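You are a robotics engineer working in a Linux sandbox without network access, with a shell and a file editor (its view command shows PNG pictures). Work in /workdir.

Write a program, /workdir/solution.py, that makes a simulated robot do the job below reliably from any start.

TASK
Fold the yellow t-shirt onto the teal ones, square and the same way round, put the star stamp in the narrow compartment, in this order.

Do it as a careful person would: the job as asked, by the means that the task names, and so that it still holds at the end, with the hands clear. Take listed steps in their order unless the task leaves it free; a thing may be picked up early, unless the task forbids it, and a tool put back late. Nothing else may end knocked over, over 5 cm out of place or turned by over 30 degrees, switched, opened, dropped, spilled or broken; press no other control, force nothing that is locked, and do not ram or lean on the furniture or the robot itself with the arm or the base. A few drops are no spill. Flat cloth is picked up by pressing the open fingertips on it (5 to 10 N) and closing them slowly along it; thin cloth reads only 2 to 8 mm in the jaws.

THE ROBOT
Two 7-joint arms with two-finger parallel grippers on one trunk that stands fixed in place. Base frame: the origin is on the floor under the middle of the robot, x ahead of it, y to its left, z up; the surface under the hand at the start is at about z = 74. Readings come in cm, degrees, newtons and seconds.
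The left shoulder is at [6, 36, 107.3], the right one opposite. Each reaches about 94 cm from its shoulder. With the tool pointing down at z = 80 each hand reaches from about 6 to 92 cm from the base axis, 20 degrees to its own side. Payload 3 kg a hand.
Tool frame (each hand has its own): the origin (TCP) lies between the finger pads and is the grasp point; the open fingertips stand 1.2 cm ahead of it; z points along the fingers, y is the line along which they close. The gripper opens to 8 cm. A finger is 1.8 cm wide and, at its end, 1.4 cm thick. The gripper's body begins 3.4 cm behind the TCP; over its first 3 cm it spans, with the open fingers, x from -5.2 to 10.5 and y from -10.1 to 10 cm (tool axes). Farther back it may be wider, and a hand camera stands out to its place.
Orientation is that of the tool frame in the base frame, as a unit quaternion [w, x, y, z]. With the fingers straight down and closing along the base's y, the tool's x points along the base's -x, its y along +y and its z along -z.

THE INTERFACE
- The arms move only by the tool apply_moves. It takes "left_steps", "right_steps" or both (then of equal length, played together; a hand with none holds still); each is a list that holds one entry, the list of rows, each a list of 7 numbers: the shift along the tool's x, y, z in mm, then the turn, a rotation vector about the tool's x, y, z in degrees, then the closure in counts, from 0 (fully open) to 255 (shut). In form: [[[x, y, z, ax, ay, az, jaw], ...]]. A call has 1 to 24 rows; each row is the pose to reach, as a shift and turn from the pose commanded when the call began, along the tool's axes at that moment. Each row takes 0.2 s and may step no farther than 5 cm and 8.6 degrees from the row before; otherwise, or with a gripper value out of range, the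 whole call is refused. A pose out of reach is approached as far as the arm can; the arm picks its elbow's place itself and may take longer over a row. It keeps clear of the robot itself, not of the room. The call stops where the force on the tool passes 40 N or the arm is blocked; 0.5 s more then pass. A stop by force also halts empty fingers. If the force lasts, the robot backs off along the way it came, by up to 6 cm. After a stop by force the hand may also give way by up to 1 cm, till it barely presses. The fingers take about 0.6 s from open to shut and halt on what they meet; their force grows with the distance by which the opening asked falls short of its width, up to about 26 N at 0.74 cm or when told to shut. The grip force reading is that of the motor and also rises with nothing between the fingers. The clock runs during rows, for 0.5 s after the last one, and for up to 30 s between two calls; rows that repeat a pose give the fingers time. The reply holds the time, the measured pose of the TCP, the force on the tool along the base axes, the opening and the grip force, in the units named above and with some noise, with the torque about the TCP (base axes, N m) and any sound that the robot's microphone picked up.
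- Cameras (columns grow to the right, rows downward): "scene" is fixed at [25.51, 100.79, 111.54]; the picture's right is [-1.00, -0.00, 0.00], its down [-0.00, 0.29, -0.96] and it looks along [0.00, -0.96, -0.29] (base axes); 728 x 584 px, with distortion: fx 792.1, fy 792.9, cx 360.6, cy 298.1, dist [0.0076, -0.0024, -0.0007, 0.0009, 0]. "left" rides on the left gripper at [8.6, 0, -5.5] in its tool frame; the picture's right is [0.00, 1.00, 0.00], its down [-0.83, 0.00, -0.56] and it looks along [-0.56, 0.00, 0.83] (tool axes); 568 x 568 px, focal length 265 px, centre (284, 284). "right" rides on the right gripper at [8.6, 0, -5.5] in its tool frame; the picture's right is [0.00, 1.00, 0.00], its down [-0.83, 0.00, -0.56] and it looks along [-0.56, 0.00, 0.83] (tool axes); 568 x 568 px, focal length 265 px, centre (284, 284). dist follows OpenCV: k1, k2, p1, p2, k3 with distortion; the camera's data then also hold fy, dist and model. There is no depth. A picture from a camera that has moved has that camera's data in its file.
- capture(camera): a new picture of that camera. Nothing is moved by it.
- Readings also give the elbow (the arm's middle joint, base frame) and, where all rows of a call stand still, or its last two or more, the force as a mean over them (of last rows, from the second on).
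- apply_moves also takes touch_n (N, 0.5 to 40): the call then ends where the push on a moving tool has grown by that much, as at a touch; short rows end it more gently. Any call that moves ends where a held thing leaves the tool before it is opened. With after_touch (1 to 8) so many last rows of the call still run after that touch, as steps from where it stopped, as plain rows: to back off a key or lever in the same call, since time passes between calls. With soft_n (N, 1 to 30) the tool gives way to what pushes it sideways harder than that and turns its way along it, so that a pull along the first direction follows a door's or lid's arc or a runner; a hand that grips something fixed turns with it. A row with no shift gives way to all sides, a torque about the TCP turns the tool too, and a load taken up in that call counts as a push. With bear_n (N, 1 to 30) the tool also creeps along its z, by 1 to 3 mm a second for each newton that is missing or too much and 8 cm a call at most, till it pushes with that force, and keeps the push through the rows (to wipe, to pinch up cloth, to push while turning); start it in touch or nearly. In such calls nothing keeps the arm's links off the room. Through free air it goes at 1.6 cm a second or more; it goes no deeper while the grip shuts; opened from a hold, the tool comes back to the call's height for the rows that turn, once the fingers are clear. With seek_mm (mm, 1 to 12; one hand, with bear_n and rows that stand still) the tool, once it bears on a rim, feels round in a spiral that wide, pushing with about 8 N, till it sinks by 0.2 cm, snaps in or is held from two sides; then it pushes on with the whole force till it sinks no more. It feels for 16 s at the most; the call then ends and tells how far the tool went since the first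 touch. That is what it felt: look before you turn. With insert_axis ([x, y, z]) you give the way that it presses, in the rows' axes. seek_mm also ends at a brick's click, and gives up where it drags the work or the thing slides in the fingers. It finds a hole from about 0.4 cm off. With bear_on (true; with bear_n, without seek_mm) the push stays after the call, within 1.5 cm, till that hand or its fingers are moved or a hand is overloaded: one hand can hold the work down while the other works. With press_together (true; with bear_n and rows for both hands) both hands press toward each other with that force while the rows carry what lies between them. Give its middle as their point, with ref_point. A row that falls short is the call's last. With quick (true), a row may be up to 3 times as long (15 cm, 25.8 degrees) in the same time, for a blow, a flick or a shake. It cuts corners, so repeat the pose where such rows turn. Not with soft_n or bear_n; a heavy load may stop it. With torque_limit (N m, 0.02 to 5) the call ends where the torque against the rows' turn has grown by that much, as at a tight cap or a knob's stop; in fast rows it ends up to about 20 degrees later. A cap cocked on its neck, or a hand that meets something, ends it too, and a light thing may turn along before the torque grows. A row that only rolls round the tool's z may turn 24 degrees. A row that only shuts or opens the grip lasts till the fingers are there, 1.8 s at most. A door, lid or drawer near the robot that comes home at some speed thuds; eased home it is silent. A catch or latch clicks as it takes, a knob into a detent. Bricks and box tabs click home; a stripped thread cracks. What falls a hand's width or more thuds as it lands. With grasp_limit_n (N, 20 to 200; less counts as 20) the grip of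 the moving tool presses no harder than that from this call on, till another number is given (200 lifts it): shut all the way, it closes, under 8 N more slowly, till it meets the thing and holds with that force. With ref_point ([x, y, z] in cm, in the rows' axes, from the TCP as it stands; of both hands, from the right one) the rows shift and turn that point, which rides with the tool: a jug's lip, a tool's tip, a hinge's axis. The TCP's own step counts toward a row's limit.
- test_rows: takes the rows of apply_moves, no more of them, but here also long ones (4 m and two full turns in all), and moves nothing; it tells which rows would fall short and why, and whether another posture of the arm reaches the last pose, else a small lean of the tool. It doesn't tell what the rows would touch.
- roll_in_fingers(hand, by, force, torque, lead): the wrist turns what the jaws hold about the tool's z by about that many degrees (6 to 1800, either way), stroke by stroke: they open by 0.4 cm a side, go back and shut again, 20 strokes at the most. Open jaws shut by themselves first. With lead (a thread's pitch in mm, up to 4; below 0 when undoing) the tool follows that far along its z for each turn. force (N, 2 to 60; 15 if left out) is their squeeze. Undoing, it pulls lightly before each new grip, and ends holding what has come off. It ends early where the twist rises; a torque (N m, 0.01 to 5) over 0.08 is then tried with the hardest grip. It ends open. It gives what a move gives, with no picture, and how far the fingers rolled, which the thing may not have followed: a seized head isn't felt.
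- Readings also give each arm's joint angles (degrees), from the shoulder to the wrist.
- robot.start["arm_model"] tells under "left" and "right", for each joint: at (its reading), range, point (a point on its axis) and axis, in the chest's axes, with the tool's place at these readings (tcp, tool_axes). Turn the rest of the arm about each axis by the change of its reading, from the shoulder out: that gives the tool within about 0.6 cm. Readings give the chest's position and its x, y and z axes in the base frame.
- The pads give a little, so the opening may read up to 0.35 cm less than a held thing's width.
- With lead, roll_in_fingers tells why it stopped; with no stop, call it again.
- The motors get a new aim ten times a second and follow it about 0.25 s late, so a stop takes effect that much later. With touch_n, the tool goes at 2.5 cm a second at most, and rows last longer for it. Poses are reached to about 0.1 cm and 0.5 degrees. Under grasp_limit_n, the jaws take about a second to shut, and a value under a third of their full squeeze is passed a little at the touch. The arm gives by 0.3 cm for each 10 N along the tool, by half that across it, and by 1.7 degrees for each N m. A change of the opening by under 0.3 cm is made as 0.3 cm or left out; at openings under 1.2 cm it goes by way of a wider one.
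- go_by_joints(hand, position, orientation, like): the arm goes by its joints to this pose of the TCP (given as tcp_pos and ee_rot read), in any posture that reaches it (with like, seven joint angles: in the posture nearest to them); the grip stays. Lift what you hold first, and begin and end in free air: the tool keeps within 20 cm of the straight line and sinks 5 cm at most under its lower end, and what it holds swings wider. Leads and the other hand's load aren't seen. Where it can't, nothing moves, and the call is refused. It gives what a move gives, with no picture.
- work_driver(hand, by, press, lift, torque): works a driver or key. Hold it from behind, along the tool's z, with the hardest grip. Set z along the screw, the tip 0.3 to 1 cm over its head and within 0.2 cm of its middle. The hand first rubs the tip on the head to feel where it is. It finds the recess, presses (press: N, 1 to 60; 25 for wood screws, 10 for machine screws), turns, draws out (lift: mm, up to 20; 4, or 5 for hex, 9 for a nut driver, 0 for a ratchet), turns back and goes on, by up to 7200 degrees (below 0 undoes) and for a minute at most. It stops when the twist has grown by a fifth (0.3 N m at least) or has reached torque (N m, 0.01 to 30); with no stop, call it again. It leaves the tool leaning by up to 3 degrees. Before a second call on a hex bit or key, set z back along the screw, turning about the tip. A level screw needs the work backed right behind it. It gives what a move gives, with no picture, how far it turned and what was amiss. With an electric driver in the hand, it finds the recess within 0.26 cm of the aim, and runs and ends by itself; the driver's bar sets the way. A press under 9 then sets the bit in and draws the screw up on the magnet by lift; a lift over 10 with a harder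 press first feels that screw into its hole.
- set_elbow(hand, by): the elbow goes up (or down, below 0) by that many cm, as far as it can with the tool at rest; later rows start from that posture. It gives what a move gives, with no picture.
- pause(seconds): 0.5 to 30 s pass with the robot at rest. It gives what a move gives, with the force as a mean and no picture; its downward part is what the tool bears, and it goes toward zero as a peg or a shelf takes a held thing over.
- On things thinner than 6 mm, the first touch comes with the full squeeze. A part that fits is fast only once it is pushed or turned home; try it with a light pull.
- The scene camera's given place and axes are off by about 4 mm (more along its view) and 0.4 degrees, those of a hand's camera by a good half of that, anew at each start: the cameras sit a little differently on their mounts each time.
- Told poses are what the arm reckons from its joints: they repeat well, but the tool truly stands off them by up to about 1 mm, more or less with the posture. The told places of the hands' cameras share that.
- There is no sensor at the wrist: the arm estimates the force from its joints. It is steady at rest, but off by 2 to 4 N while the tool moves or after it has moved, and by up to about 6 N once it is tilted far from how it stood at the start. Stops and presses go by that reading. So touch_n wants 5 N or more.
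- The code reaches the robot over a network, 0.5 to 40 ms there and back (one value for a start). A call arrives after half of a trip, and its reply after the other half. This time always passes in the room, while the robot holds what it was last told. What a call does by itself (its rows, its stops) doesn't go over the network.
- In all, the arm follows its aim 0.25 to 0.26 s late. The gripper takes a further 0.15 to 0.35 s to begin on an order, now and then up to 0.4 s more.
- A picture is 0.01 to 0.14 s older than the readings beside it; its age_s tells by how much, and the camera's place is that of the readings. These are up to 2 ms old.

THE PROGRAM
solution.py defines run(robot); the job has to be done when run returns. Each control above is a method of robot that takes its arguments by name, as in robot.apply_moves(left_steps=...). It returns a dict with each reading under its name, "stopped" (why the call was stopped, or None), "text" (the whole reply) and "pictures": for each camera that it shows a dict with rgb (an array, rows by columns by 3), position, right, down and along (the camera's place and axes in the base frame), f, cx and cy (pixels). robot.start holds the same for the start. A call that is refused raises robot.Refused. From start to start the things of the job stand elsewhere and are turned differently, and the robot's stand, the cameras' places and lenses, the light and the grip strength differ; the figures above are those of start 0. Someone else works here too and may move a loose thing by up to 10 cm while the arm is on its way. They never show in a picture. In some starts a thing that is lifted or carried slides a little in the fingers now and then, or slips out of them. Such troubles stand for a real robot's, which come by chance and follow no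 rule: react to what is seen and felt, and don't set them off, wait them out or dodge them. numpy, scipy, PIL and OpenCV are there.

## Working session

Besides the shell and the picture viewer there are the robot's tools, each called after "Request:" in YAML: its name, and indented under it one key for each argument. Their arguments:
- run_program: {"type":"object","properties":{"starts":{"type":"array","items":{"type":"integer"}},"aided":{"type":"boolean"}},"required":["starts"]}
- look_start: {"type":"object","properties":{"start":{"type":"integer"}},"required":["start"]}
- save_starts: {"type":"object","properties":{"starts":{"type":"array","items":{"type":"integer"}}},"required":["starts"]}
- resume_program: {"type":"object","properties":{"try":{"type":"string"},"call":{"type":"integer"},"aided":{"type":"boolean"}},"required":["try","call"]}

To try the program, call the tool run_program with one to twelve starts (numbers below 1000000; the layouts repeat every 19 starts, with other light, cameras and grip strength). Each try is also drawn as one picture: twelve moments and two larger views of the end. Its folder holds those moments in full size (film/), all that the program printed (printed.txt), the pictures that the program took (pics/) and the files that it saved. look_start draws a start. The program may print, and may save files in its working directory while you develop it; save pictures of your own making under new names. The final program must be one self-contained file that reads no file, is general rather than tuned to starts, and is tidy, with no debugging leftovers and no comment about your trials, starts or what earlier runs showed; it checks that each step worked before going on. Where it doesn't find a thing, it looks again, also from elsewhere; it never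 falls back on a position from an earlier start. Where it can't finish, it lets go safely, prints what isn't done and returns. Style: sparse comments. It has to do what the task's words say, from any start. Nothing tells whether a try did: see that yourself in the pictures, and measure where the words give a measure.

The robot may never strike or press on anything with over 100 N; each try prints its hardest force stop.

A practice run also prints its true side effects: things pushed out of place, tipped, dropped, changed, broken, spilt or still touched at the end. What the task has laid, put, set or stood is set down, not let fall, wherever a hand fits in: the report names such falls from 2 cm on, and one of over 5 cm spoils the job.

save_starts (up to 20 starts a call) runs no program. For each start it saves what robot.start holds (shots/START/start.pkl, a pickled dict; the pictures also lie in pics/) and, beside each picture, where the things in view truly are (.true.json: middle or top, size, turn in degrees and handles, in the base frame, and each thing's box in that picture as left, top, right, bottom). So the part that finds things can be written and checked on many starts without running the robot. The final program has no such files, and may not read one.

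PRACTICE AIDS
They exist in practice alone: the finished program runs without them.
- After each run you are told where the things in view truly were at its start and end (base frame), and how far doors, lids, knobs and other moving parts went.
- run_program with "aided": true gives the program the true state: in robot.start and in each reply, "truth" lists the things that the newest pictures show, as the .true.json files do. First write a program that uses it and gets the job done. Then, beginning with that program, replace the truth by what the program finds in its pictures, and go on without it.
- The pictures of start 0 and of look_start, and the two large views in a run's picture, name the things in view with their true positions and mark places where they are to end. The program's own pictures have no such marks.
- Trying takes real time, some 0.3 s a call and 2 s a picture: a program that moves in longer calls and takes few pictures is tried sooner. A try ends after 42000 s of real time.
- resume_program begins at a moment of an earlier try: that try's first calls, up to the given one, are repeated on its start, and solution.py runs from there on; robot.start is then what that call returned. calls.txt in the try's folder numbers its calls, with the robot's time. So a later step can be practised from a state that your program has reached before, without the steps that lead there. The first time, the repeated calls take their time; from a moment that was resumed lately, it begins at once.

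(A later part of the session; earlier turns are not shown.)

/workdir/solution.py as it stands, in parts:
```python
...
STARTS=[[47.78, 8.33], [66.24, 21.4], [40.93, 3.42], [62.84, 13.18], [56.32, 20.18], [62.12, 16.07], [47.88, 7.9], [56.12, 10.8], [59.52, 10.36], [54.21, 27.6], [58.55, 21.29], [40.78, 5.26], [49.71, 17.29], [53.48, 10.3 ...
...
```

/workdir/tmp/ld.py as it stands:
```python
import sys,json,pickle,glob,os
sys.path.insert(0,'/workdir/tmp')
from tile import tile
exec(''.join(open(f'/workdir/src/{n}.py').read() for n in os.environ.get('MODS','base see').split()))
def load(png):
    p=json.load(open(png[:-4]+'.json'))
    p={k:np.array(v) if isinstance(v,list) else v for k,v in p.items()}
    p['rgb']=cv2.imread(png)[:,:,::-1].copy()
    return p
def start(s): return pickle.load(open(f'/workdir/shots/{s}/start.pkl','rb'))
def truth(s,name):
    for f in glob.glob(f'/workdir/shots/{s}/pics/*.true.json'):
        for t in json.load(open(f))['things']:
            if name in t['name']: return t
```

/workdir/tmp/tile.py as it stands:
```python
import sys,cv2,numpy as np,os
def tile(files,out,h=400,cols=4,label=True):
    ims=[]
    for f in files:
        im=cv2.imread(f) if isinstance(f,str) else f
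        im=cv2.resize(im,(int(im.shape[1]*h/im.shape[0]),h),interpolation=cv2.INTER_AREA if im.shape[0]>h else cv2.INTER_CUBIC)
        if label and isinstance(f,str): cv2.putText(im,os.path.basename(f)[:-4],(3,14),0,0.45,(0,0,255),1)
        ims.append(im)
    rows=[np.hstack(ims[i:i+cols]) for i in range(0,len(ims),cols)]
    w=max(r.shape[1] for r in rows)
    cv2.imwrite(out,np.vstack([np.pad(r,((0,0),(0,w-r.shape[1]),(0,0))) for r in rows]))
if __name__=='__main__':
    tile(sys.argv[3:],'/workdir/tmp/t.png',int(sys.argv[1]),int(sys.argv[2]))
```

View /workdir/tmp/t.png

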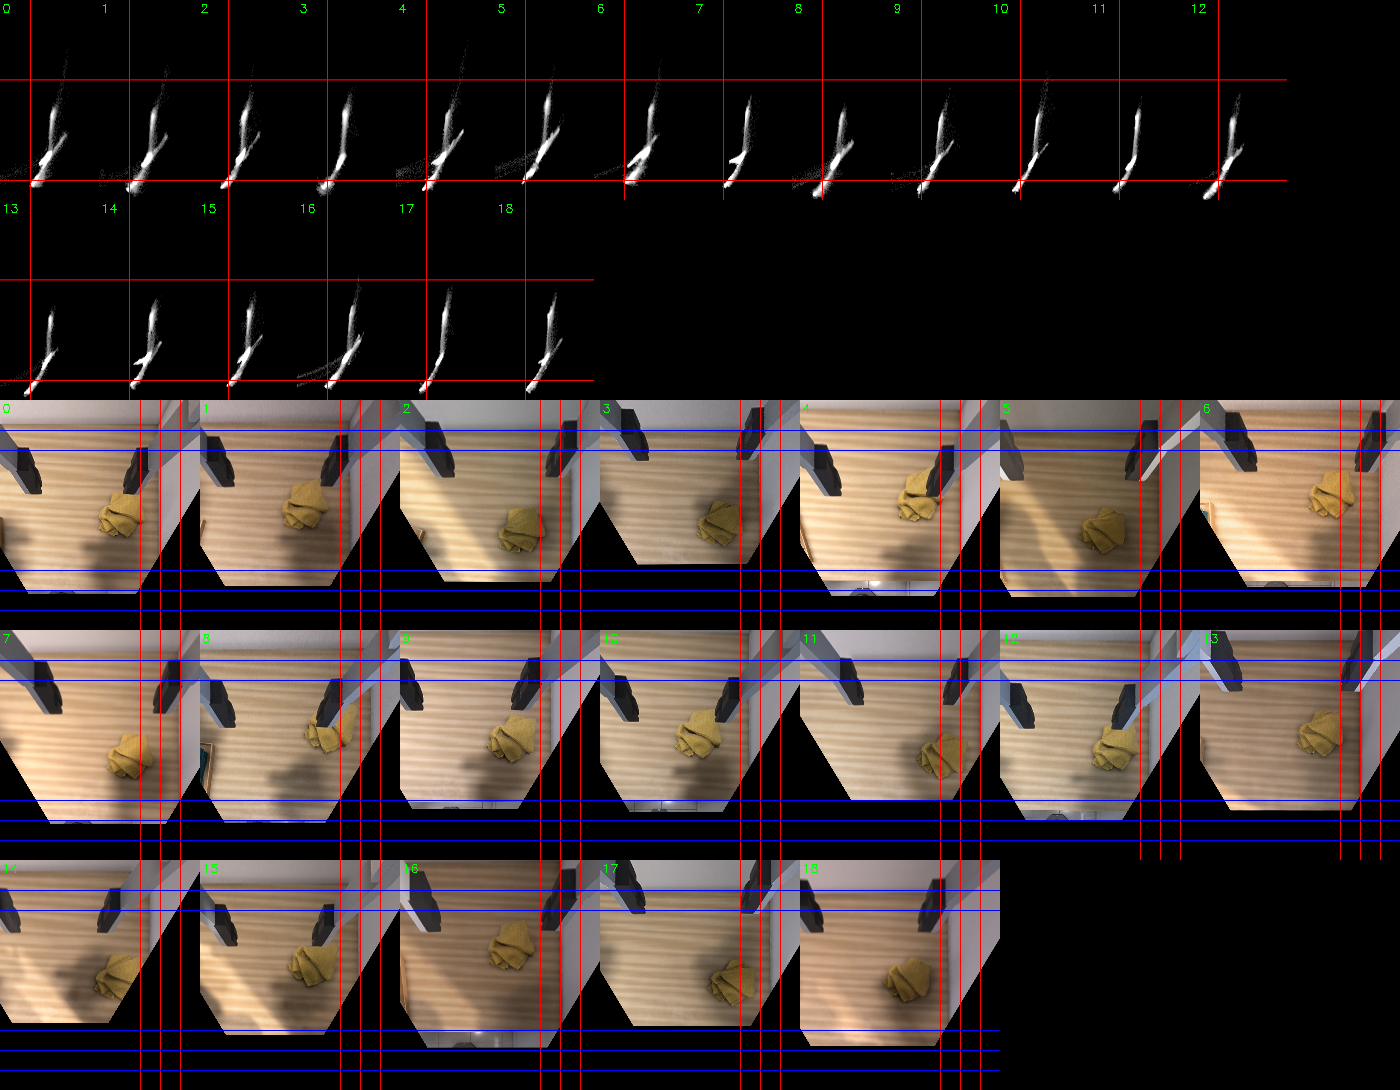

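```bash
cd /workdir
cat > src/base.py <<'E'
"""Spread and fold the yellow t-shirt, lay it on the teal pile, then put the stamp in the narrow compartment."""
import math
from collections import namedtuple

import cv2
import numpy as np
from scipy import ndimage, optimize
from scipy.spatial.transform import Rotation as Rot

HANDS = ("left", "right")
OTHER = {"left": "right", "right": "left"}
SIDE = {"left": 1.0, "right": -1.0}
UP = np.array([0.0, 0.0, 1.0])
TOOL_LENGTH, WRIST_OFFSET, ARM_SPAN = 20.7, 8.8, 69.8
TIP = 1.4
HAND_BOX = np.array([[x, y, z] for x in (-5.2, 10.5) for y in (-10.1, 10.1) for z in (-3.4, -9.0)])

# yaw: where the hand's camera looks, in degrees; tilt: how far and which way the fingers lean from straight down
Pose = namedtuple("Pose", "p yaw tilt gap", defaults=(None,) * 4)


class Trouble(Exception):
    """A step did not work and has to be tried anew."""


def unit(v):
    v = np.asarray(v, float)
    return v / (np.linalg.norm(v) + 1e-12)


def heading(deg):
    return np.array([math.cos(math.radians(deg)), math.sin(math.radians(deg))])


def bearing(v):
    return math.degrees(math.atan2(v[1], v[0]))


def wrap(deg):
    return (deg + 180.0) % 360.0 - 180.0


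def left_of(v):
    return np.array([-v[1], v[0]])


def at(xy, z):
    return np.array([xy[0], xy[1], z], float)


def tool_axes(yaw, tilt):
    lean = Rot.from_rotvec([tilt[1], -tilt[0], 0.0], degrees=True)
    return (lean * Rot.from_euler("z", yaw, degrees=True)).as_matrix() @ np.diag([-1.0, 1.0, -1.0])


def angle_between(a, b):
    return math.degrees(math.acos(np.clip((np.trace(a.T @ b) - 1) / 2, -1, 1)))


class Arms:
    """Moves both hands through poses given in the base frame."""

    def __init__(self, robot):
        self.robot = robot
        self.state = dict(robot.start)
        chest = np.array(robot.start["chest position"], float)
        self.shoulder = {h: chest + robot.start["arm_model"][h]["point"][0] for h in HANDS}
        self.aim_gap = {h: self.gap(h) for h in HANDS}
        self.turn = {h: 0.0 for h in HANDS}

    def note(self, reply):
        self.state.update(reply)
        return reply

    def pos(self, h):
        return np.array(self.state[h + "_tcp_pos"], float)

    def axes(self, h):
        w, x, y, z = self.state[h + "_ee_rot"]
        return Rot.from_quat([x, y, z, w]).as_matrix()

    def gap(self, h):
        return self.state[h + "_finger_gap"]

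    def pose(self, h):
        axes = self.axes(h)
        tilt = unit(axes[:2, 2]) * math.degrees(math.acos(np.clip(-axes[2, 2], -1, 1)))
        flat = axes.T @ tool_axes(0.0, tilt)
        yaw = math.degrees(math.atan2(flat[1, 0], flat[0, 0]))
        return Pose(self.pos(h), self.turn[h] + wrap(yaw - self.turn[h]), tilt, self.aim_gap[h])

    def azimuth(self, h, p):
        return bearing(np.asarray(p)[:2] - self.shoulder[h][:2])

    def reaches(self, h, p, tilt):
        size = np.linalg.norm(tilt)
        z = at(unit(tilt) * math.sin(math.radians(size)), -math.cos(math.radians(size)))
        v = p - TOOL_LENGTH * z - self.shoulder[h]
        along = v @ z
        return math.hypot(along, np.linalg.norm(v - along * z) - WRIST_OFFSET) <= ARM_SPAN

    def lean_to_reach(self, h, p, tilt):
        out = heading(self.azimuth(h, p))
        for extra in np.arange(0.0, 62.0, 0.5):
            if self.reaches(h, p, tilt + extra * out):
                break
        return tilt + extra * out

    def wrist_allows(self, h, p, yaw):
        return -195 <= SIDE[h] * (yaw - self.azimuth(h, p)) <= 108

    def move(self, step=4.6, hold=0, ease=False, **kw):
        """Go through each hand's poses (fields left out stay as they are); other arguments go to apply_moves."""
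        ways = {h: kw.pop(h) for h in HANDS if h in kw}
        ways = {h: w if isinstance(w, list) else [w] for h, w in ways.items()}
        legs = max(len(w) for w in ways.values())
        dense = {h: self._trace(h, w + [Pose()] * (legs - len(w))) for h, w in ways.items()}
        cost = np.max([[max(np.linalg.norm(b[0].p - a[0].p) / step, angle_between(a[1], b[1]) / 7.0, 1e-4)
                        for a, b in zip(d, d[1:])] for d in dense.values()], axis=0)
        run = np.r_[0.0, np.cumsum(cost)]
        if ease:
            pace = np.clip(np.sqrt(np.minimum(run + 0.25, run[-1] - run + 0.08)[1:] / 2.5), 0.1, 1.0)
            run = np.r_[0.0, np.cumsum(cost / pace)]
        stops = [0, len(cost)] if ease else range(0, len(cost) + 1, len(cost) // legs)
        marks = []
        for a, b in zip(stops, stops[1:]):
            n = max(1, math.ceil(run[b] - run[a] - 0.02))
            marks += list(np.interp(np.linspace(run[a], run[b], n + 1)[1:], run, np.arange(len(run))))
        marks += marks[-1:] * hold
        rows = {h: [self._between(d, m) for m in marks] for h, d in dense.items()}
        size = math.ceil(len(marks) / math.ceil(len(marks) / 24))
        for i in range(0, len(marks), size):
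            stopped = self._play({h: r[i:i + size] for h, r in rows.items()}, kw)
            if stopped:
                log(self, "STOP " + stopped[:110], False)  #DBG
                return stopped
        return None

    def go(self, **kw):
        stopped = self.move(**kw)
        if stopped:
            raise Trouble(stopped)

    def _trace(self, h, way):
        a = self.pose(h)
        poses = [a]
        for goal in way:
            b = Pose(*(old if new is None else np.asarray(new, float) for old, new in zip(a, goal)))
            for k in np.linspace(0, 1, 21)[1:]:
                p, yaw, tilt, gap = (u + (v - u) * k for u, v in zip(a, b))
                poses.append(Pose(p, yaw, self.lean_to_reach(h, p, tilt), gap))
            a = b
        return [(q, tool_axes(q.yaw, q.tilt)) for q in poses]

    @staticmethod
    def _between(dense, mark):
        i = min(int(mark), len(dense) - 2)
        return Pose(*(u + (v - u) * (mark - i) for u, v in zip(dense[i][0], dense[i + 1][0])))

    def _play(self, rows, options):
        steps = {}
        for h, poses in rows.items():
            p0, back = self.pos(h), self.axes(h).T
            steps[h + "_steps"] = [[[*(back @ (q.p - p0) * 10).tolist(),
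                                     *Rot.from_matrix(back @ tool_axes(q.yaw, q.tilt)).as_rotvec(degrees=True).tolist(),
                                     round(255 * (1 - float(np.clip(q.gap, 0, 8)) / 8))] for q in poses]]
        reply = self.note(self.robot.apply_moves(**steps, **options))
        for h, poses in rows.items():
            self.turn[h] = float(poses[len(poses) // 2].yaw)
            self.turn[h] = self.pose(h).yaw
            self.aim_gap[h] = float(poses[-1].gap)
        return reply["stopped"]

    def wait(self, seconds):
        self.note(self.robot.pause(seconds=seconds))

    def picture(self, camera):
        pic = self.note(self.robot.capture(camera=camera))["pictures"][camera]
        return {k: np.asarray(v) for k, v in pic.items()}
E
cat > src/see.py <<'E'


CELL = 0.2
MAP_X, MAP_Y = (12.0, 112.0), (-88.0, 80.0)


def project(pic, points):
    d = np.asarray(points, float) - pic["position"]
    z = np.maximum(d @ pic["along"], 1e-3)
    return np.stack([pic["cx"] + pic["f"] * (d @ pic["right"]) / z, pic["cy"] + pic["f"] * (d @ pic["down"]) / z], -1)


def ray(pic, uv):
    uv = np.asarray(uv, float)
    return (pic["along"] + (uv[..., :1] - pic["cx"]) / pic["f"] * pic["right"]
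            + (uv[..., 1:] - pic["cy"]) / pic["f"] * pic["down"])


def on_plane(pic, uv, z):
    d = ray(pic, uv)
    return pic["position"] + d * (z - pic["position"][2]) / d[..., 2:]


def sample(image, uv, outside=0):
    """Values of a one-channel image at (column, row) places."""
    uv = np.asarray(uv, float)
    return ndimage.map_coordinates(image, [uv[..., 1], uv[..., 0]], order=1, cval=outside)


def chroma(rgb, blur=0.8):
    """Log ratios red/green and green/blue, which shadows hardly change."""
    im = np.log(cv2.GaussianBlur(rgb.astype(np.float32), (0, 0), blur) + 6)
    return im[..., 0] - im[..., 1], im[..., 1] - im[..., 2]


def yellowness(rgb):
    rg, gb = chroma(rgb)
    return gb - 1.5 * np.maximum(rg, 0.08)


def unhidden(pic):
    """The part of a hand camera's picture that the open hand leaves free."""
    h, w = pic["rgb"].shape[:2]
    free = np.array([[0, 0], [1, 0], [1, .76], [.79, .6], [.65, .6], [.65, .76], [.73, .83],
                     [.27, .83], [.35, .76], [.35, .6], [.21, .6], [0, .76]]) * [w, h]
    return cv2.fillPoly(np.zeros((h, w), np.uint8), [free.astype(np.int32)], 1)


def disc(radius):
    return cv2.getStructuringElement(cv2.MORPH_ELLIPSE, (2 * int(round(radius)) + 1,) * 2)


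def largest(mask):
    n, labels, stats, _ = cv2.connectedComponentsWithStats(mask.astype(np.uint8))
    if n < 2:
        return np.zeros(mask.shape, np.uint8)
    return (labels == 1 + np.argmax(stats[1:, cv2.CC_STAT_AREA])).astype(np.uint8)


def yellow_mask(rgb, valid):
    """The largest yellow patch, cut halfway between its own colour and that of its surroundings."""
    y = yellowness(rgb)
    valid = valid > 0
    lit = valid & (rgb.max(-1) > 25)
    if lit.sum() < 500:
        return np.zeros(y.shape, np.uint8)
    top = np.percentile(y[lit], 99.6)
    seed = largest(cv2.morphologyEx(((y > max(top - 0.2, 0.22)) & lit).astype(np.uint8), cv2.MORPH_OPEN, disc(2)))
    if seed.sum() < 150:
        return np.zeros(y.shape, np.uint8)
    inside = np.median(y[seed > 0])
    ring = (cv2.dilate(seed, disc(25)) > 0) & valid & (y < inside - 0.2)
    outside = np.median(y[ring]) if ring.sum() > 50 else inside - 0.4
    mask = ((y > outside + 0.45 * (inside - outside)) & valid).astype(np.uint8)
    mask = cv2.morphologyEx(cv2.morphologyEx(mask, cv2.MORPH_CLOSE, disc(2)), cv2.MORPH_OPEN, disc(1))
    return ndimage.binary_fill_holes(largest(mask)).astype(np.uint8)


def to_map(xy):
    xy = np.asarray(xy, float)
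    return np.stack([(MAP_Y[1] - xy[..., 1]) / CELL, (MAP_X[1] - xy[..., 0]) / CELL], -1)


def from_map(uv):
    uv = np.asarray(uv, float)
    return np.stack([MAP_X[1] - uv[..., 1] * CELL, MAP_Y[1] - uv[..., 0] * CELL], -1)


def plan_view(pic, z):
    """The picture as seen from straight above on the level z (up is away from the robot), and where it is known."""
    cols, rows = np.meshgrid(np.arange(round((MAP_Y[1] - MAP_Y[0]) / CELL)), np.arange(round((MAP_X[1] - MAP_X[0]) / CELL)))
    xy = from_map(np.stack([cols, rows], -1))
    uv = project(pic, np.dstack([xy, np.full(cols.shape, z)])).astype(np.float32)
    return (cv2.remap(pic["rgb"], uv[..., 0], uv[..., 1], cv2.INTER_LINEAR, borderMode=cv2.BORDER_REPLICATE),
            cv2.remap(unhidden(pic), uv[..., 0], uv[..., 1], cv2.INTER_NEAREST))


def outline(mask, spacing=0.25):
    """Evenly spaced points round the mask, anticlockwise, in the base frame."""
    contour = max(cv2.findContours(mask, cv2.RETR_EXTERNAL, cv2.CHAIN_APPROX_NONE)[0], key=len)[:, 0]
    points = ndimage.gaussian_filter1d(from_map(contour), 1.2, axis=0, mode="wrap")
    if np.sum(points[:, 0] * np.roll(points[:, 1], -1) - points[:, 1] * np.roll(points[:, 0], -1)) < 0:
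        points = points[::-1]
    points = np.vstack([points, points[:1]])
    run = np.r_[0, np.cumsum(np.linalg.norm(np.diff(points, axis=0), axis=1))]
    even = np.arange(0, run[-1], spacing)
    return np.stack([np.interp(even, run, points[:, k]) for k in (0, 1)], -1)


Corner = namedtuple("Corner", "p inward angle")


def corners(points, arm=10, blunt=135):
    """The outward corners of an outline."""
    back, ahead = np.roll(points, arm, 0) - points, np.roll(points, -arm, 0) - points
    angle = np.degrees(np.arctan2(ahead[:, 0] * back[:, 1] - ahead[:, 1] * back[:, 0], np.sum(ahead * back, 1))) % 360
    sharp = (angle == ndimage.minimum_filter1d(angle, arm + 1, mode="wrap")) & (angle < blunt)
    return [Corner(points[i], unit(unit(back[i]) + unit(ahead[i])), angle[i]) for i in np.flatnonzero(sharp)]


class Cloth:
    """The yellow shirt as one picture shows it, lying on the level z."""

    def __init__(self, pic, z):
        self.pic = pic
        self.rgb, self.known = plan_view(pic, z)
        self.mask = yellow_mask(self.rgb, self.known)
        self.area = self.mask.sum() * CELL ** 2
        self.found = self.area > 60
        if self.found:
            self.edge = outline(self.mask)
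            self.centre = from_map(np.argwhere(self.mask).mean(0)[::-1])
            self.corners = corners(self.edge)
            self.whole = (cv2.dilate(self.mask, disc(2)) > self.known).sum() < 30
            self.depth = (cv2.distanceTransform(self.mask, cv2.DIST_L2, 5)
                          - cv2.distanceTransform(1 - self.mask, cv2.DIST_L2, 5)) * CELL

    def inside(self, xy):
        """How far points lie inside the outline (below 0: outside)."""
        return sample(self.depth, to_map(np.atleast_2d(xy)), -20.0)


def table_limits(pic, z):
    """x of the table's near edge and y of its right edge, where the wood ends; None for one that is not in view."""
    rgb, known = plan_view(pic, z)
    rg, gb = chroma(rgb, 1.5)
    warm = np.where((known > 0) & (cv2.dilate(yellow_mask(rgb, known), disc(5)) == 0), rg + gb, np.nan)

    def end_of_wood(strip):
        profile = np.array([np.nanmedian(line) if np.isfinite(line).sum() > 30 else np.nan for line in strip])
        drop = np.nan_to_num(np.array([profile[i - 12:i - 2].mean() - profile[i + 2:i + 12].mean()
                                       for i in range(12, len(profile) - 12)]))
        i = int(np.argmax(drop))
        steep = np.nan_to_num(profile[i + 4:i + 19] - profile[i + 6:i + 21])
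        return i + 5 + int(np.argmax(steep)) if drop[i] > 0.12 else None

    (c0, r0), (c1, r1) = to_map([[55, -10], [14, -50]]).astype(int)
    row = end_of_wood(warm[r0:r1, c0:c1])
    near = None if row is None else float(from_map([0, r0 + row])[0])
    (c0, r0), (c1, r1) = to_map([[90, -45], [42, -87]]).astype(int)
    col = end_of_wood(warm[r0:r1, c0:c1].T)
    return near, None if col is None else float(from_map([c0 + col, 0])[1])


def lowest_point(pics, top):
    """The lowest tip of the shirt that hangs from `top`, carved out of its silhouettes."""
    span = np.arange(-15, 15.1, 0.4)
    heights = np.arange(top[2] - 62, top[2] - 6, 0.4)
    grid = np.stack(np.meshgrid(top[0] + span, top[1] + span, heights, indexing="ij"), -1)
    miss, seen = np.zeros(grid.shape[:3]), np.zeros(grid.shape[:3])
    for pic in pics:
        free = unhidden(pic)
        mask = yellow_mask(pic["rgb"], np.ones_like(free))
        if not mask.any():
            continue
        uv = project(pic, grid)
        visible = sample(np.maximum(free, mask).astype(np.float32), uv) > 0.5
        away = sample(cv2.distanceTransform(1 - mask, cv2.DIST_L2, 5), uv) * ((grid - pic["position"]) @ pic["along"]) / pic["f"]
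        miss = np.maximum(miss, np.where(visible, away, 0))
        seen += visible
    solid = largest_volume((miss < 0.2) & (seen >= 2))
    if solid is None:
        return None
    floor = np.flatnonzero(solid.any((0, 1)))[0]
    slab = solid[:, :, floor:floor + 4]
    labels, _ = ndimage.label(slab, np.ones((3, 3, 3)))
    tip = np.bincount(labels[:, :, 0][slab[:, :, 0]]).argmax()
    return at(grid[:, :, floor:floor + 4][labels == tip].mean(0), heights[floor])


def largest_volume(solid):
    labels, n = ndimage.label(solid, np.ones((3, 3, 3)))
    return labels == 1 + np.bincount(labels[solid])[1:].argmax() if n else None
E
cat > src/dbg.py <<'E'


import time, json, pickle
T0=time.time()
LOG=[]
def tee(g):
    for t in g.state.get('truth',[]):
        if 'yellow' in t['name']: return t
def log(g,tag,full=True):
    t=tee(g)
    s=f"[{tag}] t={g.state['time_s']} c={getattr(g,'ncall',0)} r={time.time()-T0:.0f}"
    if full:
        s+=f" L={g.pos('left').round(1).tolist()} {g.gap('left')} R={g.pos('right').round(1).tolist()} {g.gap('right')}"
        if t: s+=f"\n     own={t['own_corners']} neck={t['neck']} open={t['lies_open']} top={t['top_z']}"
    open('log.txt','a').write(s.replace(', ',',')+'\n')
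_note=Arms.note
def note2(self,reply):
    self.ncall=getattr(self,'ncall',0)+1
    return _note(self,reply)
Arms.note=note2
NSHOW=[0]
def show(g,tag,cloth,pts=(),lines=()):
    im=cloth.rgb[:,:,::-1].copy(); im[cloth.known==0]//=2
    if cloth.found: cv2.polylines(im,[to_map(cloth.edge).round().astype(np.int32)],True,(255,0,0),1)
    for l in lines: cv2.polylines(im,[to_map(l).round().astype(np.int32)],True,(0,160,0),1)
    for p in pts: cv2.circle(im,tuple(to_map(p[:2]).round().astype(int).tolist()),4,(0,0,255),1)
    t=tee(g)
    if t:
        for k,p in enumerate(t['own_corners']+[t['neck']]): cv2.putText(im,'01BAn'[k],tuple(to_map(p[:2]).round().astype(int).tolist()),0,0.4,(255,0,255),1)
    NSHOW[0]+=1
    c=to_map(cloth.centre if cloth.found else [55,-30]).astype(int)
    im=cv2.getRectSubPix(im,(360,360),(float(c[0]),float(c[1])))
    cv2.imwrite(f'v{NSHOW[0]:02d}_{tag}.png',im)
    pickle.dump((cloth.pic,t),open(f'v{NSHOW[0]:02d}_{tag}.pkl','wb'))
E
python3 - <<'E' >> src/dbg.py
import pickle
print("STARTS="+str([pickle.load(open(f'shots/{s}/start.pkl','rb'))['left_tcp_pos'][:2] for s in range(19)]))
print('''
def which(robot):
    return int(np.argmin(np.linalg.norm(np.array(STARTS)-robot.start['left_tcp_pos'][:2],axis=1)))
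''')
E
cat > tmp/c2.py <<'E'
from ld import *
import time
for s in range(19):
    p={k:np.asarray(v) for k,v in start(s)['pictures']['right'].items()}
    t=time.time(); c=Cloth(p,75); t=time.time()-t
    print(s,table_limits(p,74),round(c.area),c.whole,round(t,2),[(k.p.round(0).tolist(),round(k.angle)) for k in c.corners if k.p[1]>c.centre[1] and k.p[0]<c.centre[0]],truth(s,'yellow')['own_corners'][3])
for r,n in ((0,(11,13)),(1,(11,13)),(4,(12,14))):
    pics=[load(f'/workdir/runs/004_start{r}/pics/{k:03d}_left.png') for k in n]
    t=time.time(); print(lowest_point(pics,np.array([45,-30,148.])),time.time()-t)
E
cd tmp; python3 c2.py
```

```text
0 (30.0, -69.0) 298 False 0.11 [([60.0, -39.0], 109), ([57.0, -47.0], 129)] [61.4, -39.3, 74.2]
1 (None, -64.80000000000001) 333 False 0.07 [([62.0, -32.0], 111), ([60.0, -40.0], 120)] [63.9, -31.4, 74.2]
2 (None, -75.20000000000002) 350 True 0.06 [([51.0, -40.0], 105), ([49.0, -48.0], 131)] [52.2, -39.6, 74.2]
3 (None, -69.4) 334 True 0.07 [([58.0, -38.0], 106), ([54.0, -46.0], 121)] [58.6, -38.2, 74.2]
4 (34.8, -69.6) 205 False 0.07 [([66.0, -40.0], 111)] [67.0, -39.1, 74.1]
5 (None, -69.20000000000002) 341 True 0.07 [([56.0, -29.0], 106), ([51.0, -35.0], 126), ([48.0, -41.0], 113)] [57.8, -29.4, 74.2]
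6 (34.8, -79.20000000000002) 346 False 0.07 [([70.0, -45.0], 113), ([66.0, -52.0], 116)] [71.4, -44.6, 74.2]
7 (30.0, -79.0) 342 True 0.07 [([56.0, -44.0], 108), ([51.0, -51.0], 127)] [56.4, -43.6, 74.2]
8 (30.0, -75.0) 135 False 0.07 [([66.0, -47.0], 116), ([63.0, -52.0], 106)] [73.0, -41.4, 74.2]
9 (39.39999999999999, -65.0) 367 False 0.07 [([66.0, -33.0], 112), ([61.0, -39.0], 132), ([59.0, -45.0], 114)] [67.9, -32.7, 74.2]
10 (39.599999999999994, -64.20000000000002) 315 False 0.07 [([66.0, -28.0], 110), ([61.0, -35.0], 119)] [66.9, -27.5, 74.2]
11 (None, -79.60000000000002) 354 True 0.07 [([60.0, -48.0], 110), ([54.0, -54.0], 124), ([51.0, -59.0], 111)] [60.7, -48.3, 74.2]
12 (34.8, -64.20000000000002) 283 False 0.07 [([57.0, -36.0], 111), ([55.0, -44.0], 130)] [58.8, -36.2, 74.2]
13 (None, -69.6) 353 True 0.07 [([67.0, -38.0], 111), ([63.0, -45.0], 116)] [68.4, -38.2, 74.2]
14 (None, -64.4) 334 False 0.07 [([66.0, -37.0], 132), ([60.0, -37.0], 107)] [61.2, -36.9, 74.2]
15 (None, -68.80000000000001) 304 False 0.07 [([65.0, -38.0], 121), ([62.0, -43.0], 114)] [73.0, -34.1, 74.2]
16 (39.39999999999999, -70.0) 356 False 0.07 [([73.0, -35.0], 111), ([70.0, -42.0], 123)] [74.5, -34.0, 74.2]
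17 (None, -74.80000000000001) 342 True 0.07 [([61.0, -44.0], 107), ([55.0, -50.0], 127), ([52.0, -56.0], 112)] [61.5, -43.6, 74.2]
18 (None, -63.80000000000001) 332 True 0.06 [([64.0, -31.0], 108), ([58.0, -36.0], 129), ([54.0, -41.0], 121)] [65.1, -31.8, 74.2]
[ 45.20772947 -18.78357488  93.2       ] 0.26340270042419434
[ 45.61167109 -23.83819629  94.        ] 0.22504806518554688
[ 46.19779006 -20.55911602  93.6       ] 0.23493385314941406
```

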